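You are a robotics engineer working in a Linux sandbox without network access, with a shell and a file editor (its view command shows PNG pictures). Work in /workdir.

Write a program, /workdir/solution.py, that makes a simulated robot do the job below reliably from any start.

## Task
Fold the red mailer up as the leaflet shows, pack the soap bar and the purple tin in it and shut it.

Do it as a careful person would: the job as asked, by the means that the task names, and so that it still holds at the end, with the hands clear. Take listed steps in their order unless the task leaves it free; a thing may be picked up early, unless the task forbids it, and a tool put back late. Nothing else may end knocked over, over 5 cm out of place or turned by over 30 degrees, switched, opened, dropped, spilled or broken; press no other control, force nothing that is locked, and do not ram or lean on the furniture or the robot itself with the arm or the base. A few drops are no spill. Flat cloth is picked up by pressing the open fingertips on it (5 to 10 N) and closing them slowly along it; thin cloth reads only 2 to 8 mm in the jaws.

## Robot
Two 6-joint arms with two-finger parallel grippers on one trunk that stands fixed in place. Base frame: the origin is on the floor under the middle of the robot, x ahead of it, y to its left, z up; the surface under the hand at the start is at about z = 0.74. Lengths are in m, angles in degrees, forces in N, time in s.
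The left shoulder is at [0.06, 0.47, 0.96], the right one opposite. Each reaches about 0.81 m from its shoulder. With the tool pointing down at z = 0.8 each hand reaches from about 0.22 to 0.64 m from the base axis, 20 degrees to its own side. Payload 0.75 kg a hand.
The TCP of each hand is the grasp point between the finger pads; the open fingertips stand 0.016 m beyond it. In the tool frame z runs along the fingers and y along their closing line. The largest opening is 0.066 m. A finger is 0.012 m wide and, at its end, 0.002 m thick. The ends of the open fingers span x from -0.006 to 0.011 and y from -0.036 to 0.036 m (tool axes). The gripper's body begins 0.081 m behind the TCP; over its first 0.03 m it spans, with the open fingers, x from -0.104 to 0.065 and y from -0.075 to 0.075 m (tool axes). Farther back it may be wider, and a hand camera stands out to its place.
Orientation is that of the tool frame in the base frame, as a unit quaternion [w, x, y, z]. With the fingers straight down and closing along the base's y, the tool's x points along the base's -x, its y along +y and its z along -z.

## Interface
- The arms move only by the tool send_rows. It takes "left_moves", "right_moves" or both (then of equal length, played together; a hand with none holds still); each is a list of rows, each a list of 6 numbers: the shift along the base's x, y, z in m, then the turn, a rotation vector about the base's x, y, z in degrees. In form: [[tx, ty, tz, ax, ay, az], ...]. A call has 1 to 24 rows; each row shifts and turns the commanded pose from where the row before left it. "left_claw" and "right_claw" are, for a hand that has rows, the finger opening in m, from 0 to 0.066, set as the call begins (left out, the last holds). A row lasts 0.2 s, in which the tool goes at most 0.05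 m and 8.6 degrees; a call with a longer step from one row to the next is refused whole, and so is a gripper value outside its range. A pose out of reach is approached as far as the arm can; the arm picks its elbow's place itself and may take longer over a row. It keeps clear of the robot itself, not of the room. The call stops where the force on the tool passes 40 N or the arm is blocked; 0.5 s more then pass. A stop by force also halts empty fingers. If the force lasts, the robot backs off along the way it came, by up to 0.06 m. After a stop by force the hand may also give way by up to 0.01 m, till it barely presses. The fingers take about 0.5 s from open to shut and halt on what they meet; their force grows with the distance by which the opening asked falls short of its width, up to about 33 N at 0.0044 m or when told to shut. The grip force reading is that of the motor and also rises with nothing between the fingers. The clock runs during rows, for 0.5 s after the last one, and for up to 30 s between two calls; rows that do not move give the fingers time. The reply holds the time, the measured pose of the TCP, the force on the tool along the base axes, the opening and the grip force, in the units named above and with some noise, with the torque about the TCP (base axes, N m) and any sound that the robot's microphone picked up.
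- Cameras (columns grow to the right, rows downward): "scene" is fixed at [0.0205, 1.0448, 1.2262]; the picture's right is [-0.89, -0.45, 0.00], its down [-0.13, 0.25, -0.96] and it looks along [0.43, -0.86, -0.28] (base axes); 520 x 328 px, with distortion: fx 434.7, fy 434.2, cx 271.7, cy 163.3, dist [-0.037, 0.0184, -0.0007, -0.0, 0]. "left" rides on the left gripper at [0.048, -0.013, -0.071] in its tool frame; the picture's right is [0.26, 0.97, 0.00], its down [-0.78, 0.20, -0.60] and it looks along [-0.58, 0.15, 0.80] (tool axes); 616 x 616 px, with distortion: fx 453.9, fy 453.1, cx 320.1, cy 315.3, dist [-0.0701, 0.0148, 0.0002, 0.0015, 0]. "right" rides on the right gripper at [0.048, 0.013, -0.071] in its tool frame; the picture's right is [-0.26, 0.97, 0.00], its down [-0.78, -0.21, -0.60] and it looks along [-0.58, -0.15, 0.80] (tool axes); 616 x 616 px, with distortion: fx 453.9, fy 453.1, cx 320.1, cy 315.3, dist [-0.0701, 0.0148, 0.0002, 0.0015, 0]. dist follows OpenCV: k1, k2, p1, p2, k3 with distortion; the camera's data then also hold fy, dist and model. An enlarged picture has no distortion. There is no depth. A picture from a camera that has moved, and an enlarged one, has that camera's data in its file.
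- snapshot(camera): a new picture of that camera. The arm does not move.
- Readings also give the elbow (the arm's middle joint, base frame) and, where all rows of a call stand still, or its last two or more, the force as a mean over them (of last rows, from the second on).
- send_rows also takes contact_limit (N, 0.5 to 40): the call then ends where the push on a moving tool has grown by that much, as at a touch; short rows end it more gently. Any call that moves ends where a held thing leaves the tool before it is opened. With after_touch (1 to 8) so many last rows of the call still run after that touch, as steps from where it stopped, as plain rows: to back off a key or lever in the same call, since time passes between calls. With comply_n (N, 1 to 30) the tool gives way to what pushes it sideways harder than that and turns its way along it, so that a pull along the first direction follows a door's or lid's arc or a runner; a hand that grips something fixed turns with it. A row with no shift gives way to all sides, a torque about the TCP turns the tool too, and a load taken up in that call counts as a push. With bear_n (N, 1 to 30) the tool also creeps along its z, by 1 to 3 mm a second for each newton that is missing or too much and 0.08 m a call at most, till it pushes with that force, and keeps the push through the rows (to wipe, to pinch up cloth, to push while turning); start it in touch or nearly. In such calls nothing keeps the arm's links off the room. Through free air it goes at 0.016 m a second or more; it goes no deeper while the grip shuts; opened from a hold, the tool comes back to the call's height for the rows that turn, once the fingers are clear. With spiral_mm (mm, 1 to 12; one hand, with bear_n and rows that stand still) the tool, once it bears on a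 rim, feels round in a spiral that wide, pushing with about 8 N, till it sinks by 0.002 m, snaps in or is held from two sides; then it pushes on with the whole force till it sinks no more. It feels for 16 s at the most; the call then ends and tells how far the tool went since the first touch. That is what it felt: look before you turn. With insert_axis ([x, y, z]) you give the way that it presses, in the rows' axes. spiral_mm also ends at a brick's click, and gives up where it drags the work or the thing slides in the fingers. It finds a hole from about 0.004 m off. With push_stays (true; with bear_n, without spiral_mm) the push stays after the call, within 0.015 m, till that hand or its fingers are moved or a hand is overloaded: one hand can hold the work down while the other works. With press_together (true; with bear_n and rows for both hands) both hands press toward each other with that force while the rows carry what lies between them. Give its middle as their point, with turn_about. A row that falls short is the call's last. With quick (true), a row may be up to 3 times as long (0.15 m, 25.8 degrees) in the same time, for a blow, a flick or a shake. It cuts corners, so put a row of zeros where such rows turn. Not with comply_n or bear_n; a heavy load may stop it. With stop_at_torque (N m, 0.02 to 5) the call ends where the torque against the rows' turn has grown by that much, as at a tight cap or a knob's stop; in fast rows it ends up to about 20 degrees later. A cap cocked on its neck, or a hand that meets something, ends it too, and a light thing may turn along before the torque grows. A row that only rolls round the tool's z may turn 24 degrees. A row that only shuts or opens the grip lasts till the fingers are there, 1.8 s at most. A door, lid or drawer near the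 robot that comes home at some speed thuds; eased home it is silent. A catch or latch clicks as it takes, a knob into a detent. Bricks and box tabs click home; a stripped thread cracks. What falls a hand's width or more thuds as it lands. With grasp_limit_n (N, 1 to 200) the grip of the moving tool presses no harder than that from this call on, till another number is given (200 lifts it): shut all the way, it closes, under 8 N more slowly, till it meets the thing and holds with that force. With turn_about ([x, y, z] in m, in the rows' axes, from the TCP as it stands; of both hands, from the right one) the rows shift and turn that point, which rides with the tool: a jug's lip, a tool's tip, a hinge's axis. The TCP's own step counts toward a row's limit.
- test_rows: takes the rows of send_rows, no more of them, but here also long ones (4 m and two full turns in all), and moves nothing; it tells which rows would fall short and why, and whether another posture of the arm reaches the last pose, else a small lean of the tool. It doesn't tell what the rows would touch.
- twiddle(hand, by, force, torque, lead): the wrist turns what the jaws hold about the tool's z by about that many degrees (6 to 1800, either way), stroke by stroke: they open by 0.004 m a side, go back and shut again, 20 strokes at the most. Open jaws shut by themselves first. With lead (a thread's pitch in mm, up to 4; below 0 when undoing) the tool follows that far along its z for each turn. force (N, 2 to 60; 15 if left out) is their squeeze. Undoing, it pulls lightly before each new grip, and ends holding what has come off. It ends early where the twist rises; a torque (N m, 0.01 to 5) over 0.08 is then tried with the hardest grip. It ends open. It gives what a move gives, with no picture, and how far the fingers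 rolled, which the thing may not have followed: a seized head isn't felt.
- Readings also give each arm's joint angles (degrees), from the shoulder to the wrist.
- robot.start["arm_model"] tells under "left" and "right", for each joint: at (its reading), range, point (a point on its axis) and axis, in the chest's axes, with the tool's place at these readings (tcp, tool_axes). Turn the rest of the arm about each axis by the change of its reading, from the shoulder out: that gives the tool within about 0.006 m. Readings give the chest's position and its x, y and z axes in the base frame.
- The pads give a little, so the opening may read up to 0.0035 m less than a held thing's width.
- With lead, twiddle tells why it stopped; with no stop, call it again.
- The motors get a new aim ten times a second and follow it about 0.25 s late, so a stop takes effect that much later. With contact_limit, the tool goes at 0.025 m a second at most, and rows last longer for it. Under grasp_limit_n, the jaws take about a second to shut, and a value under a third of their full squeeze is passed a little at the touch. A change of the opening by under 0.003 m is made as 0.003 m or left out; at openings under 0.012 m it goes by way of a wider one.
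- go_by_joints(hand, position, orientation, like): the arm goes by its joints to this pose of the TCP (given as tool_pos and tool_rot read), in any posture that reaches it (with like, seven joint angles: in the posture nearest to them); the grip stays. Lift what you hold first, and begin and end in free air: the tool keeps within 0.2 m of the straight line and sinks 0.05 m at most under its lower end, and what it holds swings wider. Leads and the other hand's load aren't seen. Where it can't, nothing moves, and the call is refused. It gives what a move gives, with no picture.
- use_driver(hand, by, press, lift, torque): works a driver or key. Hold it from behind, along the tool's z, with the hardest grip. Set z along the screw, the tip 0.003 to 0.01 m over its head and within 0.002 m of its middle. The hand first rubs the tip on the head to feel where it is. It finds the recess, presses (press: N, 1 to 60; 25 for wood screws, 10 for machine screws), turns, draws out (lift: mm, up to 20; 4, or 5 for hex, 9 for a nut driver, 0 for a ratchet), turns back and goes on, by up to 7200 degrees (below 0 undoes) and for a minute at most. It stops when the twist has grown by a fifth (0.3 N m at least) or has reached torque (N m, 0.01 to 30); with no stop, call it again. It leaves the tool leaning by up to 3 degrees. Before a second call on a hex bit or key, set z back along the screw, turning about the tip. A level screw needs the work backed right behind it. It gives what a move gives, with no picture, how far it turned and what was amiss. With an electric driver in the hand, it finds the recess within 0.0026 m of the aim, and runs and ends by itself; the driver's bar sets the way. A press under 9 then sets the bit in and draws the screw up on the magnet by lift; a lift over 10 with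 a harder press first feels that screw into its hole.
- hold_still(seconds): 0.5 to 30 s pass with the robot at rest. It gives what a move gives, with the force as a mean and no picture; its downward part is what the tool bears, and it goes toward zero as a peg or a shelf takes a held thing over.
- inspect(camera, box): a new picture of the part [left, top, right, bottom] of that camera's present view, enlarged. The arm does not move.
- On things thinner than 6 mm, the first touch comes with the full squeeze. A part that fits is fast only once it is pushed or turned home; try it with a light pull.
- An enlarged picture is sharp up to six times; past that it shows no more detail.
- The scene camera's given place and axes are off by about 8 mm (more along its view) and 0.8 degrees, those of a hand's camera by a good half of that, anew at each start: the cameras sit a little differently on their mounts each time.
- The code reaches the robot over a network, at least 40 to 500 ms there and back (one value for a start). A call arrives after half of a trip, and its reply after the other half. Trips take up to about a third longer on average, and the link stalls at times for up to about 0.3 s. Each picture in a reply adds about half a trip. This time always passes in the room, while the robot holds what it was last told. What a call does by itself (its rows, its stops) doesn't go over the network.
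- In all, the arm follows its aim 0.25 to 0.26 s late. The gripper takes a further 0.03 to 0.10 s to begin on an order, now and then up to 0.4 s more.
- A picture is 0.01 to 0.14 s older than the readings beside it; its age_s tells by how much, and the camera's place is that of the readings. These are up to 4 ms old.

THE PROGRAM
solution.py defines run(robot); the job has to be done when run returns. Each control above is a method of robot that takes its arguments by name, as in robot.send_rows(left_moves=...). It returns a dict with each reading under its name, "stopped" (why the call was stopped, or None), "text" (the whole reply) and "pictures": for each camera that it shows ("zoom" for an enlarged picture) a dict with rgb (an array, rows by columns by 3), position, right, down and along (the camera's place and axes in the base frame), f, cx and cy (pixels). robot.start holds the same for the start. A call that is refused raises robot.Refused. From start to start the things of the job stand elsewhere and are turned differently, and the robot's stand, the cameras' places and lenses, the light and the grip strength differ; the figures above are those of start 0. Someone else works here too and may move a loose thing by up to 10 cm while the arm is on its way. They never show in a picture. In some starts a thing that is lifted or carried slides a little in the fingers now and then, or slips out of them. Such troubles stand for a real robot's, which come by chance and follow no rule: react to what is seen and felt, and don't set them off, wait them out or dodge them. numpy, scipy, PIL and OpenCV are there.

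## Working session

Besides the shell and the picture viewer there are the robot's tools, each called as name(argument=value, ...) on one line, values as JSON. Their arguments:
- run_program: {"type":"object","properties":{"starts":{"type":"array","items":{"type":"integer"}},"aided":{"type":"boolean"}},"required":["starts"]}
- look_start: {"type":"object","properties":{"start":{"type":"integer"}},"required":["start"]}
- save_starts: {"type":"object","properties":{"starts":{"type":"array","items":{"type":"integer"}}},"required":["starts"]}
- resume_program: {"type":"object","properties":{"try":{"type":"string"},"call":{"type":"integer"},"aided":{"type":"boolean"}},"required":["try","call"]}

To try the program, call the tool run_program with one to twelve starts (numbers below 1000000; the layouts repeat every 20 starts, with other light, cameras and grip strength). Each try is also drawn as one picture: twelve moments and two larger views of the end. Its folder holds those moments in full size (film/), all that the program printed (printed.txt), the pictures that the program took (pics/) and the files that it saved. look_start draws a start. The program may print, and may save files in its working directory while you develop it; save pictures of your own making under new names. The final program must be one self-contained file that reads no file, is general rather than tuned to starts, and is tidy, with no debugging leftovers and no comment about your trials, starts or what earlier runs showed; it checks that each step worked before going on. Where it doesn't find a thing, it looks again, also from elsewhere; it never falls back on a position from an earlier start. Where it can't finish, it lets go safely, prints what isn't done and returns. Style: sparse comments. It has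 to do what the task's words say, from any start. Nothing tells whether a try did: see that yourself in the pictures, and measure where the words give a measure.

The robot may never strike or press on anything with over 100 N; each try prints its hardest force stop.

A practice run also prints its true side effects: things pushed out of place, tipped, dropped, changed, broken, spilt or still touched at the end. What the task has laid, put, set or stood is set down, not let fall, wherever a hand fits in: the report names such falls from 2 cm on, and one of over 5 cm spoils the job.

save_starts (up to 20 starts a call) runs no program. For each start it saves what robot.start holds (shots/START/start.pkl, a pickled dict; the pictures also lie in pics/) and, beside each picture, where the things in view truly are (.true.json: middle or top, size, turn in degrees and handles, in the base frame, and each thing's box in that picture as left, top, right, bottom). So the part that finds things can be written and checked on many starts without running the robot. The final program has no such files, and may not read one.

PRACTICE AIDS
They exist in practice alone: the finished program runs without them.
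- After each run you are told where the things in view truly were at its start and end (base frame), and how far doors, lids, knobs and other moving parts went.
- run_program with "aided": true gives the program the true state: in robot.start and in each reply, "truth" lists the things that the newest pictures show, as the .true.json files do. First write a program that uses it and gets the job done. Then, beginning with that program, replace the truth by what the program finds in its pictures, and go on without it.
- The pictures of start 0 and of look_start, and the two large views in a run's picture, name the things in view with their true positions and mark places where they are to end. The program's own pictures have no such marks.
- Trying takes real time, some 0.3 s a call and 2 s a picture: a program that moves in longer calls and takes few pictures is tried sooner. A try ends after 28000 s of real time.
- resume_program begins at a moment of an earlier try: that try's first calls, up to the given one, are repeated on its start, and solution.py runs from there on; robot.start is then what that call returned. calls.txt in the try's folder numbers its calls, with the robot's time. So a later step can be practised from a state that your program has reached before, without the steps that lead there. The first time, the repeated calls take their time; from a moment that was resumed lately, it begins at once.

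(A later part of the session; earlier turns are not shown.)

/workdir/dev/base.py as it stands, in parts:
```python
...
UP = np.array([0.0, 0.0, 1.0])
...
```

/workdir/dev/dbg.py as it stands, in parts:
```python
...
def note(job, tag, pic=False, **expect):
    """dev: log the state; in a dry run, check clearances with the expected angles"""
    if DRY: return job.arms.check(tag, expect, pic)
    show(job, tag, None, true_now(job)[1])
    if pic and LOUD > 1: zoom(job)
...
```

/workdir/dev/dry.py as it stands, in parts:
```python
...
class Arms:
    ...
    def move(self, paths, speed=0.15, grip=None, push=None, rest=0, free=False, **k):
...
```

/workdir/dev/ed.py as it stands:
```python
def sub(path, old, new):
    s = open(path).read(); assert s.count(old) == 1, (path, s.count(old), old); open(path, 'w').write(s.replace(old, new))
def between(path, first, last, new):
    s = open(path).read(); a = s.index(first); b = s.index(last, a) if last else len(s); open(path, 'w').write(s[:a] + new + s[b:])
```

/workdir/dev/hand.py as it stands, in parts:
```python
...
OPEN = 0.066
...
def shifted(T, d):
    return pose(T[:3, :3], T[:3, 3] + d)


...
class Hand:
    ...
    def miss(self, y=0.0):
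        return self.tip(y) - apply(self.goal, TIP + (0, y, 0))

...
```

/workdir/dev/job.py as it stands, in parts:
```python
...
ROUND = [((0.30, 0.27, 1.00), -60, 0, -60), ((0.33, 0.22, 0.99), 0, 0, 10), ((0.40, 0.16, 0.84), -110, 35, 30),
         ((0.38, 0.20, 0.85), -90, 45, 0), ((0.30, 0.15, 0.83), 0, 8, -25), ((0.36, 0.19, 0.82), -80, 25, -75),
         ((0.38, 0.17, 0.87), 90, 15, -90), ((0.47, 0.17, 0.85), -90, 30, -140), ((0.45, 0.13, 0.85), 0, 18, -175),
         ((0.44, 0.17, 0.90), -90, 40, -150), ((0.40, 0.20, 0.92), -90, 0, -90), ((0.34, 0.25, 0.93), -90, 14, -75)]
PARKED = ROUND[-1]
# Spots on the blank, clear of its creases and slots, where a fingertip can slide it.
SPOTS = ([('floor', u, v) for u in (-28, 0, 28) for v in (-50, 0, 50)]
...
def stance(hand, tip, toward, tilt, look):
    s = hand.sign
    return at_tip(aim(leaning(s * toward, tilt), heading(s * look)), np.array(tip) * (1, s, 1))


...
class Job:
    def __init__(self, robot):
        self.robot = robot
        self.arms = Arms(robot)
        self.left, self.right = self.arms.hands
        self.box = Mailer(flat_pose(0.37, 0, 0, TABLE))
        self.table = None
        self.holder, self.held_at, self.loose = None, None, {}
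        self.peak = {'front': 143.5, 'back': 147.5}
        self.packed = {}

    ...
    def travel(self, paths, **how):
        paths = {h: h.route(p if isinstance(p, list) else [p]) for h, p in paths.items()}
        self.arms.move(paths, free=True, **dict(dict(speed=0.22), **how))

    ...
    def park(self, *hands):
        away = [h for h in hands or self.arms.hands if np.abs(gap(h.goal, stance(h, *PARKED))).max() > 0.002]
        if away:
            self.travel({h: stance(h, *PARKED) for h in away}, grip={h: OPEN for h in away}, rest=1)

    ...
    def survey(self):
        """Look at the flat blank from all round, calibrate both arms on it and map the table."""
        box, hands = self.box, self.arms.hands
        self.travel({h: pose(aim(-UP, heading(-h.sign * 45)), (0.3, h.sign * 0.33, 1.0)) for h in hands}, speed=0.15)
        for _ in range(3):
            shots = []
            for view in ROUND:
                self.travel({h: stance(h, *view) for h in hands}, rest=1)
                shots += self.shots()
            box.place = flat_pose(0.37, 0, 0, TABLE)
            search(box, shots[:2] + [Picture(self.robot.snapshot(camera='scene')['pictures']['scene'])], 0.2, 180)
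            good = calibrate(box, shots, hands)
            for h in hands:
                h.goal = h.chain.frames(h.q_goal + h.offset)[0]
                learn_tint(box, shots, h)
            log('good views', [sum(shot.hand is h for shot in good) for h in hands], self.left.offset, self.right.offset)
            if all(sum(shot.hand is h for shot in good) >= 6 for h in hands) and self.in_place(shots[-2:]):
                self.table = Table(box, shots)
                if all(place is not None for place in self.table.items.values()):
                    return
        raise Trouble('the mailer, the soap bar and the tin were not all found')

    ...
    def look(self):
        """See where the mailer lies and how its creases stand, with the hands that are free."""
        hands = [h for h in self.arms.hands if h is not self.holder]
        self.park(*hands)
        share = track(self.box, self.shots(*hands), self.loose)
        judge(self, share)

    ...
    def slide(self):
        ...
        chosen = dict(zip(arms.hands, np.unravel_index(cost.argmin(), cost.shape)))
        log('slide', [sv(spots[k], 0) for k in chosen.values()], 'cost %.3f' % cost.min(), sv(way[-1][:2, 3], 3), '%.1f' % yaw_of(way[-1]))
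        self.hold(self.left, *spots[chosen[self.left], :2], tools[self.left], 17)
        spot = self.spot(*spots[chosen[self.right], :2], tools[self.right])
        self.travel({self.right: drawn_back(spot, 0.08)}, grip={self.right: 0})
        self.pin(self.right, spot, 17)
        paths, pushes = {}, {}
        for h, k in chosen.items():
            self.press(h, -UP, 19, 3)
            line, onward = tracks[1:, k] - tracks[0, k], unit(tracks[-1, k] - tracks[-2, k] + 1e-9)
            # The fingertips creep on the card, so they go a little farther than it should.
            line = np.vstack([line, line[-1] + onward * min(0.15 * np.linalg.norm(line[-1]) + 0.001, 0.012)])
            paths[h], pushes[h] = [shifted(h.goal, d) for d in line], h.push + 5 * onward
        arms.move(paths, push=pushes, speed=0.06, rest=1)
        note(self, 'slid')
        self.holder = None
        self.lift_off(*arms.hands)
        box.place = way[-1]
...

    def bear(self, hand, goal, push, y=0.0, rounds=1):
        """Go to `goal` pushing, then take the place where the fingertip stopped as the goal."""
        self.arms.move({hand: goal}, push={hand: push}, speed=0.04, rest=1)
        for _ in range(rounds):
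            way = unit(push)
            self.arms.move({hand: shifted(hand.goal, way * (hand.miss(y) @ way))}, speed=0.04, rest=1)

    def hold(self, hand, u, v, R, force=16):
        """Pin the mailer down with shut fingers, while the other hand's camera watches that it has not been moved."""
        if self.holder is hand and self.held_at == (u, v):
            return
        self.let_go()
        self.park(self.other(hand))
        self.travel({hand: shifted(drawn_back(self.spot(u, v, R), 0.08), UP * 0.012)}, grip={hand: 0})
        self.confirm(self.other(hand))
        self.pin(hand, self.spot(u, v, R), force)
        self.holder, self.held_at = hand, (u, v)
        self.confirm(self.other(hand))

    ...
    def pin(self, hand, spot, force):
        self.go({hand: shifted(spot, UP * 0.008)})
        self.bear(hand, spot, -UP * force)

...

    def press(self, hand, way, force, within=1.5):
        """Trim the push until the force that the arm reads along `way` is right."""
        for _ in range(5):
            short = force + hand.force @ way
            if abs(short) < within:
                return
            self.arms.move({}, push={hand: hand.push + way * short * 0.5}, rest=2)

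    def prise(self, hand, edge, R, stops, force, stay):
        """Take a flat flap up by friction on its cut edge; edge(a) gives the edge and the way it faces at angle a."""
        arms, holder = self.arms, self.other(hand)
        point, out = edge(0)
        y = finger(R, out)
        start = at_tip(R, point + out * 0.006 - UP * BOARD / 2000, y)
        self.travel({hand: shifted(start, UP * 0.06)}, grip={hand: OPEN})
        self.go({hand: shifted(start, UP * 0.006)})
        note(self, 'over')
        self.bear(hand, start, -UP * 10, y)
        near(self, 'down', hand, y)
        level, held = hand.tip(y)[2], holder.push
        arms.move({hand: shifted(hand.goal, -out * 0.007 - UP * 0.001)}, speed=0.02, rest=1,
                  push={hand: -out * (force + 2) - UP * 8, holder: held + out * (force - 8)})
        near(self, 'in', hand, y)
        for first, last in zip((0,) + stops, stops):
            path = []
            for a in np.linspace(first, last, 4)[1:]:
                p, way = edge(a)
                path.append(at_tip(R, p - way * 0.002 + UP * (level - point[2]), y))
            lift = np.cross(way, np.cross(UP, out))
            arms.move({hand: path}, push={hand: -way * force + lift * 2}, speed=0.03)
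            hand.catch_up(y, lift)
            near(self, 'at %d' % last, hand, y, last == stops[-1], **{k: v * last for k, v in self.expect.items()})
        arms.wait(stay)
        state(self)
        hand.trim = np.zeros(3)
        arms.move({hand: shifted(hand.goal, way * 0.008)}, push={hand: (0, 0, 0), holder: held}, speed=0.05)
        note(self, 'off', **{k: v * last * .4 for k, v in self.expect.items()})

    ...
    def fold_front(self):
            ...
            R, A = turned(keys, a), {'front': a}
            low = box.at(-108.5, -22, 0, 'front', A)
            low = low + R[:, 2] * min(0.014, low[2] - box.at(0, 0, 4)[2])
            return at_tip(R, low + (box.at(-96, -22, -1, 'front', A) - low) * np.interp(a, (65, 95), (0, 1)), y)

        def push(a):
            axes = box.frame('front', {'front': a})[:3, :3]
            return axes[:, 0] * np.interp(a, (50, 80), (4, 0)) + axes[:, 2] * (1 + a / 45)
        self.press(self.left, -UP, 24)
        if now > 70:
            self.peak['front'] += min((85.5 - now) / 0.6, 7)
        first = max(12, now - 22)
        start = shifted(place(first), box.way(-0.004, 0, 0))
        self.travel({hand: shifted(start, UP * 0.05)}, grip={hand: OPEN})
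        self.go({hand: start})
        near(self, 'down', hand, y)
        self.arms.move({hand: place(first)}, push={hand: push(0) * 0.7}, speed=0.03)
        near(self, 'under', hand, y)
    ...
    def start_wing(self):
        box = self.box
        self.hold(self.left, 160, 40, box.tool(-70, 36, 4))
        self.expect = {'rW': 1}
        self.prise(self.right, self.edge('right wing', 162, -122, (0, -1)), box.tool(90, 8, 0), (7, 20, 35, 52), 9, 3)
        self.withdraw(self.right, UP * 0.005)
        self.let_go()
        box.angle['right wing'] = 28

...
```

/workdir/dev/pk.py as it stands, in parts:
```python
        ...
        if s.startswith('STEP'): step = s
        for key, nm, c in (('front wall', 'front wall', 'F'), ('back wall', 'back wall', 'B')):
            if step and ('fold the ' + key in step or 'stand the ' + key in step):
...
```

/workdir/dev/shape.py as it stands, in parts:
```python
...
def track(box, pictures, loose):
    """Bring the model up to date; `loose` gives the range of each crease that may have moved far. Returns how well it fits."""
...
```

```bash
cd /workdir; sed -n 900,1000p dev/job.py; cat dev/table.py dev/eyes.py
```

```text
    def back_off(self):
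        """Let go of whatever the fingers have and draw them back, the hand that holds the mailer last."""
        for hand in sorted(self.arms.hands, key=lambda h: h is self.holder):
            hand.trim = np.zeros(3)
            opening = hand.width if hand.width < 0.001 else min(hand.width + 0.016, OPEN)
            try:
                self.arms.move({}, grip={hand: opening}, push={hand: (0, 0, 0)}, rest=2, grasp_limit_n=200)
                if hand.tip()[2] < 0.9:
                    self.travel({hand: drawn_back(hand.goal, 0.07)}, speed=0.1)
            except (Trouble, self.robot.Refused):
                hand.resume()
        self.holder = None

    def do(self, what, action, loose, done):
        """Try a step until a look shows it done; before each try, see that the mailer is in its place and has room."""
        self.stage = what
        tries = 0
        for turn in range(14):
            if done() or tries == 4:
                break
            try:
                self.loose, blocked = {}, self.in_the_way()
                if blocked:
                    self.set_aside(*blocked)
                elif self.astray(max(1, turn / 5)):
                    self.drag() if self.box.locked else self.slide()
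                else:
                    log('STEP', what, tries or '')
                    self.loose, tries = loose, tries + 1
                    action[0](*action[1:])
            except (Trouble, self.robot.Refused) as trouble:
                log('TROUBLE', trouble)
                self.back_off()
            self.look()
        if not done():
            raise Trouble('could not ' + what)


ITEMS = ('soap bar', 'purple tin')
PLATFORM = 0.165
WORK = (0.365, 0.0, -7.0)
# Around the mailer: where fingertips press on the table, and where the hands pass low over it.
PRESSED = np.array([(-124, 30, 0), (-121, -26, 0), (-10, 220, 0), (-10, -220, 0)]) / 1000
SWEPT = [np.array([(u, v, 0) for u, v in zone]) / 1000
         for zone in ([(-110, 130), (-45, 285), (50, 285), (120, 245), (190, 150), (190, 0)],
                      [(-110, -130), (-45, -285), (50, -285), (242, -250), (242, 0)])]


def distance_to(area):
    return (cv2.distanceTransform((~area).astype(np.uint8), cv2.DIST_L2, 5) - cv2.distanceTransform(area.astype(np.uint8), cv2.DIST_L2, 5)) * CELL


def read_map(values, points):
    at = cells(points)
    return ndimage.map_coordinates(values, [at[..., 1], at[..., 0]], order=1, mode='nearest')


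def without_specks(area, size):
    return cv2.morphologyEx(area.astype(np.uint8), cv2.MORPH_OPEN, np.ones((size, size))) > 0


def item_patch(place, grow):
    return patch(apply(place, block(ITEM + 2 * grow)))


class Table:
    """What stands where on the table, and where there is room to work."""

    def __init__(self, box, shots):
        parts, _ = ndimage.label(without_specks(share_of_views(shots, 'table', TABLE) > 0.5, 3) | footprint(box, 0.008))
        rows, columns = np.nonzero((parts == np.bincount(parts[parts > 0]).argmax()) & ~footprint(box, 0.008))
        top = patch(np.c_[columns, rows] * CELL + (AREA[0], AREA[2]))
        self.inland = -distance_to(top)
        self.items = {name: find_item(shots, name, self.inland > 0.01) for name in ITEMS}
        loose = footprint(box, 0.012)
        for place in self.items.values():
            if place is not None:
                loose |= item_patch(place, 0.014)
                for shot in shots:
                    shot.hide(apply(place, block(ITEM + 0.004)))
        blocked = without_specks((share_of_views(shots, 'table', TABLE) < 0.7) & (self.inland > 0.008) & ~loose, 2)
        parts, _ = ndimage.label(blocked)
        blocked &= np.bincount(parts.ravel())[parts] > 30
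        self.room = distance_to(ndimage.binary_fill_holes(blocked))
        self.work = self.work_place()

    def work_place(self):
        tuck = SHAPE.corners[PANELS.index('tuck')]
        low = np.vstack([np.linspace(zone[k], zone[k + 1], 8) for zone in SWEPT for k in (1, 2)])

        def cost(place):
            short = np.r_[0.002 - read_map(self.inland, apply(place, PRESSED)), 0.014 - read_map(self.room, apply(place, tuck)),
                          (0.02 - read_map(self.room, apply(place, low))) / 2]
            return 20 * (np.maximum(short, 0) ** 2).sum() + ((place[:2, 3] - WORK[:2]) ** 2).sum()
        return min((flat_pose(WORK[0] + x, WORK[1] + y, WORK[2], TABLE)
                    for x in np.arange(-0.012, 0.036, 0.002) for y in np.arange(-0.04, 0.05, 0.004)), key=cost)

    def way_to_work(self, box):
        """Places of the mailer on its way to the work place, swerving round what stands near."""
        middle, turn = np.array([0.04, 0, 0]), wrap(yaw_of(self.work) - yaw_of(box.place))
        first, last = apply(box.place, middle), apply(self.work, middle)
        corners = apply(inv(box.place), np.vstack([apply(T, c) for T, c in zip(box.frames(), SHAPE.corners)]))

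        def way(swerve):
            return [pose(None, first + (last - first) * t + swerve * np.sin(np.pi * t)) @ flat_pose(0, 0, yaw_of(box.place) + turn * t) @ pose(None, -middle)
                    for t in np.linspace(0, 1, 25)]

        def cost(swerve):
            points = np.vstack([apply(place, corners) for place in way(swerve)])
            short = np.r_[0.02 - read_map(self.room, points), PLATFORM + 0.015 - points[:, 0], (-0.008 - read_map(self.inland, points)) * (points[:, 0] > 0.28)]
            return 5 * (np.maximum(short, 0) ** 2).sum() + swerve @ swerve
        return way(min((np.array([x, y, 0]) for x in np.arange(-3, 4) * 0.015 for y in np.arange(-3, 4) * 0.015), key=cost))

    def needed(self, box, way):
        """The part of the table that has to be clear for sliding and folding the mailer."""
        corners = [apply(inv(box.place) @ T, c) for T, c in zip(box.frames(), SHAPE.corners)]
        area = sum(patch(apply(place, c)).astype(int) for place in way for c in corners)
        return grown(area, 0.012) | patch(apply(self.work, SWEPT[0])) | patch(apply(self.work, SWEPT[1]))

    def free(self, box):
        return (self.inland > 0.008) & (self.room > 0.008) & ~footprint(box, 0.004)

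    def resting_places(self, needed, side):
        """Places where a thing could wait, the best first."""
        clear = distance_to(needed)
        rim = np.array([(x, y, 0) for x in (-0.5, 0, 0.5) for y in (-0.5, 0.5)]) * ITEM
        jaws = np.array([(x, y, 0) for x in (-0.012, 0.012) for y in (-0.042, 0.042)])
        spots = np.stack(np.meshgrid(np.arange(0.4, 0.64, 0.008), side * np.arange(0.13, 0.42, 0.008), [TABLE]), -1).reshape(-1, 1, 3)
        places = []
        for yaw in range(0, 180, 30):
            body, fingers = spots + rim @ rot(UP, yaw).T, spots + jaws @ rot(UP, yaw).T
            spare = np.hstack([read_map(clear, body), read_map(self.inland, body) - 0.012, read_map(self.room, body) - 0.012, read_map(self.room, fingers)]).min(1)
            cost = np.linalg.norm(spots[:, 0, :2] - (0.56, side * 0.25), axis=1) + 10 * np.maximum(0.016 - spare, 0)
            places += [(c, *spot[0, :2], yaw) for c, spot in zip(cost, spots)]
        return [flat_pose(x, y, yaw, TABLE) for _, x, y, yaw in sorted(places)[:60]]

    def headroom(self, points):
        """How far points of a hand stay from what stands on the table; things at the back are tall and lean away."""
        height = points[:, 2] - TABLE
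        foot = points - np.outer(height, (0.35, 0, 0))
        return min(np.maximum(read_map(self.room, points), height - 0.03).min(), np.maximum(read_map(self.room, foot), 0.63 - foot[:, 0]).min())


TABLE = 0.74
ITEM = np.array([0.070, 0.042, 0.018])
CELL, AREA = 0.004, (0.16, 0.76, -0.56, 0.48)


def cells(points):
    """Column and row in the map of the table."""
    return (np.asarray(points)[..., :2] - (AREA[0], AREA[2])) / CELL


def patch(points, grow=0.0):
    """Map of the table with the convex hull of the points filled in."""
    area = np.zeros((round((AREA[3] - AREA[2]) / CELL), round((AREA[1] - AREA[0]) / CELL)), np.uint8)
    cv2.fillConvexPoly(area, cv2.convexHull(np.round(cells(points)).astype(np.int32)), 1)
    return grown(area, grow)


def grown(area, by):
    return cv2.distanceTransform((area == 0).astype(np.uint8), cv2.DIST_L2, 3) * CELL <= by


def block(size):
    return np.array([(x, y, z) for x in (-0.5, 0.5) for y in (-0.5, 0.5) for z in (0, 1)]) * size


class Shot(Picture):
    """A hand camera's picture, placed by the arm's calibration."""

    def __init__(self, pic, hand):
        super().__init__(pic)
        self.hand, self.q, self.held = hand, hand.q.copy(), inv(hand.read) @ self.read
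        self.locate()
        for hull in finger_hulls(hand.width, 2 if hand.mount[:3, 3].any() else 4):
            self.hide(apply(hand.pose(), hull))

    def tints(self):
        r, g, b = np.moveaxis(cv2.GaussianBlur(self.rgb.astype(np.float32), (0, 0), 1.0), -1, 0)
        light = r + g + b + 20
        return (b - r) / light, (2 * g - r - b) / light, light

    def colours(self):
        """Masks of the table and the two things, told by how their tints differ from the table's."""
        blue, green, light = self.tints()
        blue, green = blue - self.hand.tint[0], green - self.hand.tint[1]
        smooth = cv2.morphologyEx(light, cv2.MORPH_GRADIENT, np.ones((3, 3))) < 0.09 * light
        white = self.rgb.min(2) > 222
        return {'table': (blue > -0.065) & (np.abs(green) < 0.05) & (light > 120) & smooth & ~white, 'dark': (light <= 120) & ~self.is_red,
                'soap bar': (blue < -0.07) & (green > -0.09) & (light > 230) & ~self.is_red | white,
                'purple tin': (green < -0.1) & (blue > -0.12) & (light > 70)}

    def plan(self, mask, z=TABLE):
        return self.from_above(mask * self.open, np.eye(4), AREA, CELL, z)

    def shows(self, area, z):
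        """The pixels that look at this part of the table's map."""
        rows, columns = self.open.shape
        px = np.stack(np.meshgrid(np.arange(2, columns, 4), np.arange(2, rows, 4)), -1)
        at = cells(self.on_level(px, z)).reshape(px.shape).astype(np.float32)
        return cv2.resize(cv2.remap(area.astype(np.uint8), at, None, cv2.INTER_NEAREST), (columns, rows))

    def locate(self):
        self.T = self.hand.chain.frames(self.q + self.hand.offset)[0] @ self.held @ self.hand.mount


def adjust(box, fits, hands):
    """Find the joints' offsets, the cameras' mounts and the blank's place that agree with all fitted views."""
    spread = np.r_[np.tile(np.r_[np.radians([3] * 6), [0.004] * 3, np.radians([0.5] * 3)], 2), 0.05, 0.05, 0.2]
    for _ in range(5):
        known = np.concatenate([np.r_[np.radians(h.offset), gap(np.eye(4), h.mount)] for h in hands] + [np.zeros(3)])
        A, b = np.diag(spread ** -2), -known / spread ** 2
        for shot, (seen, told) in fits.items():
            shot.locate()
            T, moves = shot.hand.chain.jacobian(shot.q + shot.hand.offset)
            moves[:3] += np.cross(moves[3:].T, shot.T[:3, 3] - T[:3, 3]).T
            J, k = np.zeros((6, 27)), 12 * hands.index(shot.hand)
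            J[:, k:k + 6], J[:, k + 6:k + 12] = moves, np.kron(np.eye(2), shot.T[:3, :3])
            J[:2, 24:26], J[:, 26] = -np.eye(2), -np.r_[np.cross(UP, shot.T[:3, 3] - box.place[:3, 3]), UP]
            W = np.linalg.inv(2 * np.linalg.inv(told + np.eye(6)) + moves @ moves.T * 8e-7 + np.eye(6) * 6e-8)
            e = gap(shot.T, box.place @ seen)
            W = W / np.sqrt(1 + e @ W @ e / 20)
            A, b = A + J.T @ W @ J, b + J.T @ W @ e
        step = np.linalg.solve(A, b)
        for h, d in zip(hands, step[:24].reshape(2, 12)):
            h.offset, h.mount = h.offset + np.degrees(d[:6]), moved(h.mount, d[6:])
        box.place = moved(box.place, np.r_[step[24:26], 0, 0, 0, step[26]])


def calibrate(box, shots, hands):
    """Calibrate the arms on their views of the flat blank; returns the views that fit."""
    fits = {}
    for shot in shots * 2:
        if shot in fits:
            continue
        shot.locate()
        if not any(other.hand is shot.hand for other in fits):
            there = Mailer(box.place)
            search(there, [shot], 0.025, 0)
            shot.T = box.place @ inv(there.place) @ shot.T
        told, share, count = refine(box, [shot], (36, 28, 20, 12, 8, 5, 3, 3), camera=(0.01, 3))
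        if share > 0.5 and count > 60:
            fits[shot] = inv(box.place) @ shot.T, told[3:, 3:]
            adjust(box, fits, hands)
    for shot in shots:
        shot.locate()
    return list(fits)


def footprint(box, grow=0.0):
    return grown(sum(patch(apply(T, corners)) for T, corners in zip(box.frames(), SHAPE.corners)), grow)


def learn_tint(box, shots, hand):
    ring = footprint(box, 0.06) & ~footprint(box, 0.015)
    seen = [[shot.plan(tint)[ring & (shot.plan(1) > 0.99)] for tint in shot.tints()[:2]] for shot in shots if shot.hand is hand]
    hand.tint = [np.percentile(np.concatenate(values), 60) for values in zip(*seen)]


def share_of_views(shots, colour, z):
    masks = [shot.colours() for shot in shots]
    return sum(shot.plan(m[colour], z) for shot, m in zip(shots, masks)) / np.maximum(sum(shot.plan(~m['dark'], z) for shot, m in zip(shots, masks)), 0.5)


def find_item(shots, name, within, z=TABLE):
    """Pose of the soap or the tin, looked for in the part `within` of the table's map; None if it is not there."""
    votes = []
    for shot in shots:
        masks = shot.colours()
        own = cv2.morphologyEx(masks[name].astype(np.uint8), cv2.MORPH_CLOSE, np.ones((7, 7))) > 0
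        votes.append(np.where(own, shot.shows(grown(within, 0.008), z + 0.012), np.where(masks['table'] | shot.is_red, -1, -0.1)) * shot.open)

    def cover(place, size=ITEM):
        corners, score, area, whole = apply(flat_pose(*place, z), block(size)), 0, 1e-6, 0
        for shot, vote in zip(shots, votes):
            depth = apply(inv(shot.T), corners)[:, 2].min()
            px = cv2.convexHull(shot.project(corners).astype(np.float32))[:, 0]
            low, high = np.maximum(px.min(0).astype(int), 0), np.minimum(px.max(0).astype(int) + 2, vote.shape[::-1])
            if depth > 0.04 and (high > low).all():
                inside = cv2.fillConvexPoly(np.zeros((high - low)[::-1], np.uint8), np.round((px - low) * 16).astype(np.int32), 1, shift=4) > 0
                window = np.s_[low[1]:high[1], low[0]:high[0]]
                shown = shot.open[window][inside].sum()
                score, area, whole = score + vote[window][inside].sum(), area + shown, max(whole, shown / cv2.contourArea(px))
        return score, area, whole

    seen = share_of_views(shots, name, z + 0.014).astype(np.float32)
    blob = (2 * cv2.GaussianBlur(seen, (0, 0), 0.014 / CELL) - 2 * cv2.GaussianBlur(seen, (0, 0), 0.04 / CELL)) * within
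    found = []
    for _ in range(3):
        row, column = np.unravel_index(blob.argmax(), blob.shape)
        if blob[row, column] < 0.3:
            break
        cv2.circle(blob, (int(column), int(row)), int(0.05 / CELL), 0, -1)
        place = max((np.array([AREA[0] + column * CELL, AREA[2] + row * CELL, yaw]) for yaw in range(0, 180, 15)), key=lambda p: cover(p)[0])
        for step in np.repeat([0.006, 0.003, 0.0015, 0.0007], 3):
            tries = place + np.vstack([np.zeros(3), np.eye(3), -np.eye(3)]) * (step, step, step * 1500)
            place = max(tries, key=lambda p: cover(p)[0])
        (score, area, whole), (wide, more, _) = cover(place), cover(place, ITEM + (0.024, 0.024, 0))
        if whole > 0.8 and score > 0.55 * area and wide - score < -0.2 * (more - area):
            found.append((score / area - (wide - score) / (more - area), flat_pose(*place, z)))
    return max(found, key=lambda f: f[0])[1] if found else None
```

```bash
cd /workdir; sed -n 150,287p dev/shape.py; cat dev/ed.py dev/reach.py; cat dev/box.py
```

```text
        good[:, 1:-1] &= (drop[:, 1:-1] >= drop[:, :-2]) & (drop[:, 1:-1] >= drop[:, 2:])
        good[:, [0, -1]] = False
        k = np.where(good, np.abs(steps[6:-6]), 1e3).argmin(1).clip(1, drop.shape[1] - 2)
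        i = np.arange(len(k))
        a, b, c = drop[i, k - 1], drop[i, k], drop[i, k + 1]
        off = steps[6:-6][k] + 0.25 * np.clip((a - c) / np.minimum(a - 2 * b + c, -1e-6), -1, 1)
        return off, good[i, k]


def moved(T, d):
    return pose(from_rotvec(d[3:]) @ T[:3, :3], T[:3, 3] + d[:3])


def carried_by(hinge):
    """Which panels turn with a crease."""
    def rides(panel):
        return panel == hinge or panel != 'floor' and rides(HINGES[panel][0])
    return np.array([rides(panel) for panel in PANELS])


def search(box, pictures, radius, turn):
    """Put the mailer where it covers most red, within `radius` and `turn` of where it was."""
    points = apply(inv(box.place), placed(box.frames(), *SHAPE.inside))

    def scores(places, votes):
        c, s = np.cos(places[:, 2:]), np.sin(places[:, 2:])
        world = np.stack([places[:, :1] + c * points[:, 0] - s * points[:, 1], places[:, 1:2] + s * points[:, 0] + c * points[:, 1],
                          np.broadcast_to(points[:, 2] + box.place[2, 3], (len(places), len(points)))], -1)
        return sum(pic.sample(vote, pic.project(world)).sum(1) for pic, vote in zip(pictures, votes))

    def around(place, reach, step, swing, notch):
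        line, turns = np.arange(-reach, reach + 1e-6, step), np.radians(np.arange(-swing, swing + 1e-6, notch))
        return place + np.stack(np.meshgrid(line, line, turns), -1).reshape(-1, 3)
    votes = [cv2.blur(pic.vote, (9, 9)) for pic in pictures]
    places = around((*box.place[:2, 3], np.radians(yaw_of(box.place))), radius, 0.025, turn, 15)
    score = np.concatenate([scores(part, votes) for part in np.array_split(places, len(places) // 500 + 1)])
    best = []
    for place in places[np.argsort(-score)[:8]]:
        for step in (0.012, 0.006, 0.003):
            near = around(place, 2 * step, step, 1000 * step, 500 * step)
            score = scores(near, votes)
            place = near[score.argmax()]
        best.append((score.max(), *place))
    _, x, y, yaw = max(best)
    box.place = flat_pose(x, y, np.degrees(yaw), box.place[2, 3])


def refine(box, pictures, reaches, place=0.0, angles=None, camera=(0.001, 0.2), only=None):
    """Fit the rims to the edges of the red. The sizes say how far place, creases and cameras may be off.

    Returns what the edges tell about these unknowns, and the share and number of the rim points that were found.
    """
    angles = angles or {}
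    spread = np.r_[np.array([1, 1, 10]) * max(place, 1e-7), np.radians(list(angles.values())),
                   np.tile(np.repeat([camera[0], np.radians(camera[1])], 3), len(pictures))]
    total, first = np.zeros(len(spread)), 3 + len(angles)
    for reach in reaches:
        frames, rows, offs, weights, tried = box.frames(), [], [], [], 0
        for k, pic in enumerate(pictures):
            ids, px, way, backed = pic.rims(frames, only)
            if len(ids) < 5:
                continue
            off, found = pic.edges(px, way, backed, reach)
            tried += (found | ~backed).sum()
            ids, px, way, off = ids[found], px[found], way[found], off[found]
            p = placed(frames, SHAPE.panel[ids], SHAPE.point[ids])
            slope = np.stack([((pic.project(p + d) - px) * way).sum(1) for d in np.eye(3) * 1e-4], 1) / 1e-4
            J = np.zeros((len(ids), len(spread)))
            J[:, :2], J[:, 2] = slope[:, :2], np.cross(p - box.place[:3, 3], slope)[:, 2]
            for j, name in enumerate(angles):
                point, axis = box.crease(name)
                J[:, 3 + j] = np.cross(p - point, slope) @ axis * carried_by(name)[SHAPE.panel[ids]]
            J[:, first + 6 * k:first + 6 * k + 6] = -np.c_[slope, np.cross(p - pic.T[:3, 3], slope)]
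            rows.append(J), offs.append(off), weights.append(1 / (2 + (np.linalg.norm(slope, axis=1) * 0.0006) ** 2))
        if not rows:
            return np.zeros((len(spread),) * 2), 0.0, 0
        J, off, weight = np.vstack(rows), np.concatenate(offs), np.concatenate(weights)
        step = np.zeros(len(spread))
        for scale in np.array([0.6, 0.4, 0.25, 0.25]) * reach:
            w = weight / (1 + ((off - J @ step) / max(scale, 0.8)) ** 2) ** 2
            told = J.T @ (J * w[:, None])
            step = np.linalg.solve(told + np.diag(spread ** -2), J.T @ (w * off) - total / spread ** 2)
        total += step
        box.place = moved(box.place, np.r_[step[:2], 0, 0, 0, step[2]])
        for name, d in zip(angles, step[3:]):
            box.angle[name] += np.degrees(d)
        for pic, d in zip(pictures, step[first:].reshape(-1, 6)):
            pic.T = moved(pic.T, d)
    count = (np.abs(off - J @ step) < 1.5).sum()
    return told, count / max(tried, 1), count


def agreement(box, pictures, only):
    """Square millimetres of red that the mailer's outline covers, with a reward for each rim point on an edge."""
    frames, total = box.frames(), 0
    for pic in pictures:
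        outline = np.zeros(pic.vote.shape, np.uint8)
        for T, corners in zip(frames, SHAPE.corners):
            cv2.fillConvexPoly(outline, np.round(pic.project(apply(T, corners)) * 16).astype(np.int32), 1, shift=4)
        scale = np.linalg.norm(pic.T[:3, 3] - box.place[:3, 3]) * 1000 / pic.K[0, 0]
        total += cv2.sumElems(pic.vote * outline)[0] * scale ** 2
        ids, px, way, backed = pic.rims(frames, only)
        if len(ids):
            off, found = pic.edges(px, way, backed, 4)
            total += 30 * (found * (1.3 - (off / 5) ** 2) - np.where(backed, 0.2, 0.3)).sum()
    return total


def scan(box, pictures, name, low, high):
    """Set a crease to the angle between `low` and `high` that suits the pictures best."""
    only, angles, scores = carried_by(name)[SHAPE.panel], np.arange(low, high + 1, 4.0), []
    for box.angle[name] in angles:
        scores.append(agreement(box, pictures, only))
    box.angle[name] = angles[np.argmax(scores)]


def track(box, pictures, loose):
    """Bring the model up to date; `loose` gives the range of each crease that may have moved far. Returns how well it fits."""
    loose = {name: span for name, span in loose.items() if name not in box.locked}
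    sure = ~np.any([carried_by(name) for name in loose] + [np.zeros(len(PANELS), bool)], 0)[SHAPE.panel]
    place, angles, eyes, fits = box.place, dict(box.angle), [pic.T for pic in pictures], []
    for radius, turn in ((0, 0), (0.05, 30), (0.125, 60)):
        box.place = place
        box.angle.update(angles)
        for pic, eye in zip(pictures, eyes):
            pic.T = eye
        if radius:
            search(box, pictures, radius, turn)
        refine(box, pictures, (30, 20, 12, 8, 5), place=0.01, only=sure)
        for name, (low, high) in loose.items():
            scan(box, pictures, name, low, high)
        give = {name: 8 if name in loose else 3 for name, angle in box.angle.items() if name in loose or abs(angle) > 3 and name not in box.locked}
        fits.append((refine(box, pictures, (10, 7, 5, 4, 3), place=0.003, angles=give)[1], box.place, dict(box.angle)))
        if fits[-1][0] > 0.55:
            break
    share, box.place, angles = max(fits, key=lambda fit: fit[0])
    box.angle.update(angles)
    return share
def sub(path, old, new):
    s = open(path).read(); assert s.count(old) == 1, (path, s.count(old), old); open(path, 'w').write(s.replace(old, new))
def between(path, first, last, new):
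    s = open(path).read(); a = s.index(first); b = s.index(last, a) if last else len(s); open(path, 'w').write(s[:a] + new + s[b:])
# reach.py: after a dry run, the margins of each stage (mm of stretch, degrees to stops) over places of the box
import pickle, types
exec(open('/workdir/dev/geom.py').read())
P = pickle.load(open('/tmp/poses.pkl', 'rb')); H = {s: Hand(START, s) for s in SIDES}
W = [(.365, 0, -7), (.385, 0, -7), (.345, 0, -7), (.37, .035, -7), (.37, -.025, -7), (.365, 0, 1), (.365, 0, -15), (.383, .029, -4)]
print(' ' * 28, *['%12s' % ('%d,%d,%d' % (w[0] * 1e3, w[1] * 1e3, w[2])) for w in W])
for key in sorted({p[:3] for p in P}):
    S = [p for p in P if p[:3] == key and p[3][2, 3] < .175 + .05 * ('tuck' in key[1] or 'lid' in key[1]) and np.linalg.norm(p[3][:2, 3]) < .245]
    if not S or not key[1]: continue
    h = H[key[2]]; row = []; bad = False
    for w in W:
        B = flat_pose(*w, .74); d = np.array([np.linalg.norm((B @ p[3])[:3, 3] - .205 * (B @ p[3])[:3, 2] - h.chain.point[0]) for p in S])
        m = []
        for p in S[::max(1, len(S) // 12)] + [S[d.argmax()]]:
            q, miss = h.chain.solve(B @ p[3], p[4]); lo, hi = h.chain.range.T; mm = np.minimum(q - lo, hi - q); m.append((mm.min() if miss < .001 else -9, mm.argmin() + 1))
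        row.append('%5d %3d q%d' % (d.max() * 1000, *min(m))); bad |= min(m)[0] < 8 or d.max() > .585
    if bad: print('%-26s' % key[1][:26], key[2][0], *['%12s' % r for r in row])


# Mailer, in mm on the flat blank: u toward the lid, v to the left, origin in the middle of the floor.
BOARD = 3.0
HINGES = {'front': ('floor', (-54, 0), (0, 1, 0)), 'back': ('floor', (54, 0), (0, -1, 0)),
          'lid': ('back', (109, 0), (0, -1, 0)), 'tuck': ('lid', (213.5, 0), (0, -1, 0))}
for _side, _s in (('left ', 1), ('right ', -1)):
    for _name, _parent, _v in (('front ear', 'front', 84.8), ('back ear', 'back', 84.8), ('outer', 'floor', 88.3),
                               ('top', _side + 'outer', 143.4), ('inner', _side + 'top', 150), ('wing', 'lid', 76.9)):
        HINGES[_side + _name] = (_parent, (0, _s * _v), (_s, 0, 0))


def hinge_turn(name, deg):
    _, (u, v), axis = HINGES[name]
    return about(np.array([u, v, BOARD / 2]) / 1000, axis, deg)


class Mailer:
    def __init__(self, place):
        self.place = place
        self.angle = dict.fromkeys(HINGES, 0.0)
        self.locked = set()

    def frame(self, panel='floor', angles=None):
        if panel == 'floor':
            return self.place
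        return self.frame(HINGES[panel][0], angles) @ hinge_turn(panel, (angles or {}).get(panel, self.angle[panel]))

    def frames(self):
        return np.array([self.frame(panel) for panel in PANELS])

    def crease(self, name):
        T, (_, (u, v), axis) = self.frame(name), HINGES[name]
        return apply(T, np.array([u, v, BOARD / 2]) / 1000), T[:3, :3] @ axis

    def at(self, u, v, w, panel='floor', angles=None):
        return apply(self.frame(panel, angles), np.array([u, v, w]) / 1000)

    def way(self, u, v, w):
        return self.place[:3, :3] @ np.array([u, v, w], float)

    def tool(self, toward, tilt, look):
        return self.place[:3, :3] @ aim(leaning(toward, tilt), heading(look))
```

```bash
cd /workdir; for d in runs/054_*; do echo "== $d"; grep -A9 -E 'STEP raise the (front wall|right wing|left flap|right flap)' $d/log.txt | grep -E 'STEP|: (down|in|at [0-9]+) ' | sed -E 's/^[0-9]+: //; s/ [lr] \([^)]*\)//; s/ w66//; s/box \([^)]*\) [-0-9.]+//; s/STEP raise the/\n/' | tr '\n' ' ' | sed 's/  */ /g; s/ front wall/\nF:/g; s/ right wing/\nW:/g; s/ left flap/\nL:/g; s/ right flap/\nR:/g' | cut -c1-260; echo; done | head -70
```

```text
== runs/054_start15

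F: down e(-2 -2 0) F(2 3 16) w65 in e(-2 -1 1) F(-20 -11 12) at 6 e(-3 -1 -3) F(-13 -1 -3) F=3 at 16 e(-4 -2 -4) F(-14 -0 -4) F=12
W: down e(-0 -3 -0) F(-10 -7 18) in e(-1 -1 1) F(-8 -18 11) at 7 e(3 -0 2) F(6 -6 -1) rW=9 at 20 e(4 -1 -0) F(4 -6 -2) rW=18
W: 1 down e(-2 -3 -0) F(-2 -0 17) in e(-2 -1 1) F(-10 -16 8) at 7 e(3 1 5) F(4 -5 -1) rW=17 at 20 e(4 -1 -2) F(1 -8 -1) rW=20
L: down e(-0 2 -0) F(1 -1 21) in e(-0 -0 1) F(-4 13 14) at 7 e(0 -0 -1) F(-1 8 -3) lO=3 at 20 e(1 1 0) F(-1 10 -2) lT=7 lI=7
R: down e(-1 -3 -0) F(-0 -3 21) in e(-1 -2 1) F(-4 -18 16) at 7 e(-1 -3 -3) F(-1 -13 -3) rO=2 at 20 e(-0 -2 1) F(-1 -11 -1) rO=-0 rT=10 rI=10 

== runs/054_start17

F: down e(-2 -3 -0) F(-3 -7 15) in e(-1 -3 1) F(-20 -12 14) at 6 e(0 -1 -1) F(-15 -4 -3) F=4 at 16 e(-1 -2 -7) F(-12 -1 -4) F=7
W: down e(-2 -3 -0) F(-2 -1 16) in e(-2 1 1) F(-5 -13 10) at 7 e(1 1 4) F(-1 -11 -2) rW=10 at 20 e(2 -0 -3) F(5 -4 -3) rW=14
L: down e(-2 3 0) F(-4 2 15) in e(-1 2 1) F(-3 13 16) at 7 e(-0 1 -2) F(0 10 -3) lO=2 at 20 e(-0 2 -0) F(-1 10 -1) lO=-0 lT=9 lI=9
R: down e(-3 -4 0) F(-2 -4 21) in e(-2 -4 1) F(-5 -19 17) at 7 e(-2 -5 -4) F(-2 -12 -3) at 20 e(-2 -5 1) F(-2 -13 -0) rT=9 rI=10 

== runs/054_start18

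F: down e(-0 -1 0) F(1 6 10) in e(-2 -0 1) F(-17 -4 14) at 6 e(1 4 7) F(-13 -3 -1) F=14 at 16 e(-1 4 -7) F(-12 8 -3) F=8
F: 1 down e(0 -1 0) F(0 -0 5) w65 in e(1 -1 1) F(-19 -14 13) at 6 e(1 -1 -1) F(-14 -7 1) F=16 at 16 e(4 0 1) F(-12 -4 -0) F=28
W: down e(-2 -1 0) F(-7 -6 15)
W: 1 down e(-2 -3 0) F(-4 -3 13) w65
W: 2 down e(-3 -2 0) F(1 1 15)
W: 3 down e(-12 -6 -0) F(-7 -6 22) 

== runs/054_start3

F: down e(-0 -4 0) F(2 3 -0) in e(35 -7 8) F(-1 -3 2) at 6 e(32 -4 6) F(-0 -3 -2) at 16 e(29 -4 -2) F(0 1 -2)
F: 1 down e(1 -1 0) F(2 7 3) w65 in e(1 -3 4) F(-17 -8 0) F=2 at 6 e(1 -2 1) F(-15 -9 -1) F=6 at 16 e(30 -6 0) F(0 1 -3) F=0 at 28 e(26 -8 -9) F(0 2 -2) at 42 e(20 -11 -17) F(-0 -0 -2)
F: 2 down e(-1 -1 0) F(3 10 2) w65 in e(1 -3 3) F(-19 -11 2) F=3 at 6 e(1 -2 0) F(-15 -9 -2) F=6 at 16 e(-0 -2 -8) F(-13 -1 -2) at 28 e(1 -4 -3) F(-11 -2 -2) F=24 at 42 e(1 -4 -1) F(-12 -3 2) F=39
W: down e(-2 -3 -0) F(-4 -2 4) w65 in e(-3 -1 1) F(-9 -18 11) at 7 e(3 -0 4) F(5 -7 -0) rW=11 at 20 e(4 -1 -1) F(2 -7 -2) rW=18
W: 1 down e(-1 -3 -0) F(6 6 10) w65 in e(-2 -1 1) F(-8 -16 9) at 7 e(3 -0 4) F(-2 -11 -1) rW=17 at 20 e(3 -1 -2) F(2 -9 -2) rW=21
L: down e(-1 2 -0) F(-1 2 14) in e(-1 2 1) F(-6 16 16) at 7 e(1 0 -2) F(-0 9 -1) lO=2 at 20 e(1 0 -2) F(-1 10 -1) lT=8 lI=7
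R: down e(-2 -2 -0) F(1 -1 14) in e(-2 -5 1) F(-5 -22 20) at 7 e(-2 -6 -5) F(-1 -16 -2) at 20 e(-2 -7 -3) F(-2 -16 -0) rT=7 rI=8 

== runs/054_start4

F: down e(-1 -2 1) F(0 5 3) in e(-1 -3 1) F(-21 -13 2) at 6 e(-1 -2 -1) F(-16 -9 -2) F=5 at 16 e(-3 -2 -9) F(-14 -2 -2) F=6
F: 1 down e(-1 -1 0) F(3 2 2) in e(-2 -2 2) F(-18 -9 2) at 6 e(-2 -1 -1) F(-17 -8 -1) F=4 at 16 e(-3 -2 -7) F(-15 -2 -3) F=7 at 28 e(27 -9 1) F(0 -1 -2) F=1 at 42 e(19 -10 -8) F(-1 -2 -2)
F: 2 down e(-0 -2 0) F(1 3 3) in e(-1 -3 1) F(-19 -11 1) at 6 e(-0 -2 -1) F(-16 -7 -2) F=6 at 16 e(-2 -2 -7) F(-14 -1 -3) F=9 at 28 e(-2 -3 -5) F(-15 -3 -3) F=21 at 42 e(2 -3 3) F(-13 -5 2) F=44
W: down e(-1 -1 0) F(3 2 12) in e(-2 -0 1) F(-8 -16 10) at 7 e(4 0 5) F(-4 -13 -1) rW=13 at 20 e(4 -2 -3) F(1 -9 -2) rW=14
L: down e(-2 2 0) F(-3 2 17) in e(-2 1 1) F(-4 14 17) at 7 e(-1 1 -2) F(0 9 -2) lO=2 at 20 e(1 0 1) F(1 9 -1) lT=7 lI=7 

== runs/054_start7

F: down e(0 -0 0) F(3 4 12) in e(-2 -0 1) F(-18 -10 12) at 6 e(-1 0 -0) F(-13 -0 -2) F=5 at 16 e(-2 0 -5) F(-13 -2 -4) F=9
F: 1 down e(-0 -1 0) F(-2 -3 7) in e(-1 -1 1) F(-20 -12 12) at 6 e(-0 0 0) F(-12 1 -1) F=12 at 16 e(0 1 -1) F(-13 -5 -1) F=20 at 28 e(1 1 -1) F(-13 -3 0) F=32 at 42 e(-2 -0 -6) F(-14 -5 4) F=39
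W: down e(-1 -1 -0) F(-1 -0 14)
W: 1 down e(-1 -7 -0) F(-1 -2 21)
W: 2 down e(-2 -2 0) F(-4 -4 10)
W: 3 down e(-2 -0 0) F(1 2 12) 

== runs/054_start8

F: down e(-0 -2 -0) F(-1 -6 16) in e(2 -1 1) F(-18 -7 11) at 6 e(2 -1 -2) F(-13 -4 -2) F=4 at 16 e(1 -2 -5) F(-13 -0 -3) F=11
F: 1 down e(-1 -3 0) F(-0 -7 18) in e(6 -1 1) F(-15 -11 12) at 6 e(7 -1 1) F(-10 -6 1) F=22 at 16 e(9 -0 -1) F(-9 -2 0) F=32 at 28 e(9 -2 -5) F(-8 0 -2) F=39 at 42 e(7 -3 -10) F(-6 1 -2) F=47
W: down e(-1 -3 0) F(-5 -5 15) in e(-3 -1 1) F(-9 -18 12) at 7 e(-0 0 1) F(-3 -11 -2) rW=9 at 20 e(0 -2 -6) F(-1 -8 -3) rW=12
L: down e(-3 3 0) F(-2 2 13) in e(-2 3 1) F(-4 16 15) at 7 e(-1 2 -2) F(-2 13 -2) lO=2 at 20 e(-1 2 -1) F(-2 11 -0) lO=-0 lT=8 lI=9
R: down e(0 -1 -0) F(1 -1 16) in e(0 -3 1) F(-1 -15 11) at 7 e(0 -2 -2) F(0 -12 -4) rO=2 at 20 e(0 -3 1) F(1 -12 -1) rO=-0 rT=10 rI=10 

== runs/054_start9

F: down e(1 -1 0) F(1 5 13) in e(0 -0 1) F(-18 -11 10) at 6 e(-1 -1 -1) F(-15 -7 -1) F=4 at 16 e(-2 -1 -8) F(-14 2 -2) F=7
W: down e(-1 -2 -0) F(-2 -1 6) in e(-2 1 1) F(-7 -15 11) at 7 e(0 1 2) F(-1 -11 -2) rW=9 at 20 e(0 -1 -5) F(-0 -8 -4) rW=12
L: down e(-2 3 0) F(-2 2 10) in e(-1 3 1) F(-5 15 15) at 7 e(-1 1 -3) F(0 10 -3) lO=2 at 20 e(-1 2 0) F(-1 10 -0) lO=-0 lT=10 lI=10 
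```

```bash
cd /workdir; cat > /tmp/e1.py <<'EOF'
exec(open('/workdir/dev/ed.py').read())
J='/workdir/dev/job.py'
between(J, "    def bear(self", "    def hold(self", '''    def bear(self, hand, goal, force, y=0.0):
        """Press a fingertip down at `goal`. Easing off would let the joints' friction take the push away."""
        self.arms.move({hand: goal}, push={hand: -UP * force}, speed=0.04, rest=1)
        short = hand.miss(y)[2]
        if short < -0.001 or hand.force[2] > 31:
            self.arms.move({hand: shifted(hand.goal, UP * short)}, speed=0.04, rest=1)

''')
sub(J, "self.bear(hand, spot, -UP * force)", "self.bear(hand, spot, force)")
sub(J, "self.bear(hand, start, -UP * 10, y)", "self.bear(hand, start, 10, y)")
sub(J, "push={hand: -out * (force + 2) - UP * 8, holder", "push={hand: -out * (force + 2) - UP * 11, holder")
sub(J, """        for first, last in zip((0,) + stops, stops):
            path = []
""", """        way = out
        for first, last in zip((0,) + stops, stops):
            if hand.miss(y) @ way < -0.016:
                break
            path = []
""")
sub(J, """        note(self, 'off', **{k: v * last * .4 for k, v in self.expect.items()})""", """        note(self, 'off', **{k: v * stops[-1] * .4 for k, v in self.expect.items()})""")
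sub(J, "            self.press(h, -UP, 19, 3)\n", "")
between(J, "    def press(self", "    def prise(self", "")
sub(J, "        self.press(self.left, -UP, 24)\n", "")
sub(J, "{'front': 143.5, 'back': 147.5}", "{'front': 148.0, 'back': 149.0}")
sub(J, """        self.park(*hands)
        share = track(self.box, self.shots(*hands), self.loose)
""", """        shots = []
        if 'front' in self.loose and self.box.angle['front'] > 60 > self.box.angle['back'] * 6:
            self.travel({h: stance(h, *ASLANT) for h in hands}, grip={h: OPEN for h in hands}, rest=1)
            shots = self.shots(*hands)
        self.park(*hands)
        share = track(self.box, shots + self.shots(*hands), self.loose)
""")
sub(J, "PARKED = ROUND[-1]\n", "ASLANT, PARKED = ROUND[-3], ROUND[-1]\n")
EOF
python3 /tmp/e1.py; grep -n "press(" dev/job.py; for d in runs/054_*; do grep -hE ': (at 42|slid|off) ' $d/log.txt | head -3 | cut -c1-150; done | head -30; grep -h -B1 -A12 'ease 8' runs/054_start4/log.txt | cut -c1-170 | head -30
```

```text
63: off | l (-143 179 103) e(-1 0 1) F(4 -3 -2) w50.4 box (-0 -0) -0.2   
94: off | r (430 82 105) e(0 0 2) F(4 1 -1) w50.4 box (-0 -0) 0.3   
118: slid | l (-59 -48 3) e(0 -0 0) F(7 1 8) w0.0 | r (169 14 3) e(-6 -0 -0) F(-12 -3 19) w0.0 box (21 -2) 23.0   
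97: off | l (262 308 104) e(-1 -1 1) F(5 -3 -2) w50.3 box (0 1) 0.0   
127: off | r (215 -198 103) e(1 -1 1) F(4 2 -2) w50.2 box (0 1) -0.0   
178: slid | l (106 325 3) e(-2 3 -0) F(-1 -5 7) w0.0 | r (-9 -24 3) e(0 -2 -0) F(-1 -8 17) w0.0 box (47 136) -9.5   
56: off | r (107 306 103) e(-1 0 0) F(6 2 -1) w50.1 box (-0 0) -0.0   
80: slid | l (-21 -121 4) e(-1 0 0) F(6 0 9) w0.0 | r (145 169 3) e(1 -2 -0) F(-10 -3 16) w0.0 box (-0 -25) 38.0   
104: slid | l (-87 -27 4) e(-1 2 0) F(8 0 8) w0.0 | r (173 84 3) e(-2 -3 0) F(-13 -6 20) w0.0 box (-4 -1) 36.5   
68: off | l (81 262 104) e(1 1 1) F(6 -2 -2) w50.4 box (-0 -0) -0.0   
95: off | r (311 -272 107) e(0 0 4) F(6 1 -0) w50.2 box (0 -0) -0.4   
113: slid | l (-17 125 4) e(-2 1 -0) F(6 0 5) w0.0 | r (53 -232 4) e(0 -1 -0) F(1 5 7) w0.0 box (6 -50) 12.6   
58: slid | l (104 219 3) e(-5 -1 -0) F(-10 -3 20) w0.0 | r (-47 -107 4) e(1 -1 1) F(6 -1 8) w0.0 box (15 51) -24.1   
84: at 42 r (-73.0 17.2 29.6) e(20 -9 -9) F(0 -1 -1) w66 box (3 1) -0.0   
86: off | l (27 52 5) e(-0 2 0) F(-3 1 18) w0.0 | r (-66 27 48) e(0 1 -0) F(2 6 -1) w65.9 box (3 1) -0.0   
58: off | r (224 -291 105) e(-1 0 2) F(6 3 -1) w50.1 box (0 -0) 0.0   
82: slid | l (70 148 4) e(-2 0 0) F(-10 6 19) w0.0 | r (-61 -193 4) e(-1 -1 0) F(6 3 6) w0.0 box (6 -19) -11.1   
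107: at 42 r (-63.9 14.3 29.5) e(29 -12 -7) F(-1 -4 -0) w66 box (4 0) 0.8 F=6  
61: off | l (279 -144 102) e(2 1 -1) F(0 1 -1) w50.4 box (0 -0) -0.2   
82: off | r (-299 -259 104) e(1 -2 1) F(5 1 0) w50.4 box (0 0) -0.3   
110: slid | l (99 -46 4) e(-0 1 0) F(-8 7 19) w0.0 | r (-122 44 3) e(-1 -2 -0) F(8 1 8) w0.0 box (-37 1) -36.7   
69: off | l (196 328 104) e(0 -1 2) F(6 -4 -0) w50.4 box (0 -0) -0.0   
87: slid | l (-33 303 4) e(-1 2 -0) F(2 -4 10) w0.0 | r (58 6 4) e(4 -3 -0) F(-4 -10 20) w0.0 box (18 115) 7.0   
110: at 42 r (-90.9 23.0 39.6) e(2 -3 3) F(-12 -6 4) w66 box (3 -0) 1.2 F=44  
420: pinch l (-1.7 85.8 12.5) e(-1 1 -1) F(2 -4 0) w8 box (1 1) -0.2 lT=70 lI=110  
421: ease 8 l (-1.2 86.2 11.6) e(-0 1 1) F(-3 3 23) w9 box (2 1) -0.1 lT=74 lI=107  
422: ease 5 l (-1.2 86.3 11.1) e(-0 1 3) F(-6 5 23) w9 box (2 1) -0.1 lT=77 lI=103  
423: ease 3 l (-0.8 86.1 10.2) e(0 1 5) F(-7 7 26) w9 box (2 1) -0.1 F=87 B=87 lT=81 lI=99 ['heard: click, click'] 
424: TROUBLE stopped in row 2 (left hand): the force on the tool passed its limit at 52 N (the readings are from after the stop); the commanded pose is now the measured o
430: LOOK 0.75 (0.377 -0.018) -1.4 err (0 1) -0.1 lFe=97/90 lO=91 lT=0/81 lI=32/98
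430: slide ['(-28 0 3)', '(25 -180 3)'] cost 0.079 (0.365 -0.000) -7.0
432: glance 0.63 (0.378 -0.019) -1.5 err (0 0) 0.1 
433: go | l (12 -12 83) e(40 -12 71) F(3 14 34) w0.0   
434: TROUBLE stopped in row 4 (left hand): the force on the tool passed its limit at 40 N (the readings are from after the stop); the commanded pose is now the measured o
440: LOOK 0.66 (0.367 -0.043) -5.2 err (-1 2) 0.6 lFe=97/90 lT=0/81 lI=32/98
440: slide ['(-28 50 3)', '(25 -180 3)'] cost 0.099 (0.365 -0.000) -7.0
442: glance 0.59 (0.367 -0.042) -5.0 err (-1 1) 0.2 
443: go | l (-14 45 33) e(14 -5 22) F(1 8 17) w0.0   
```

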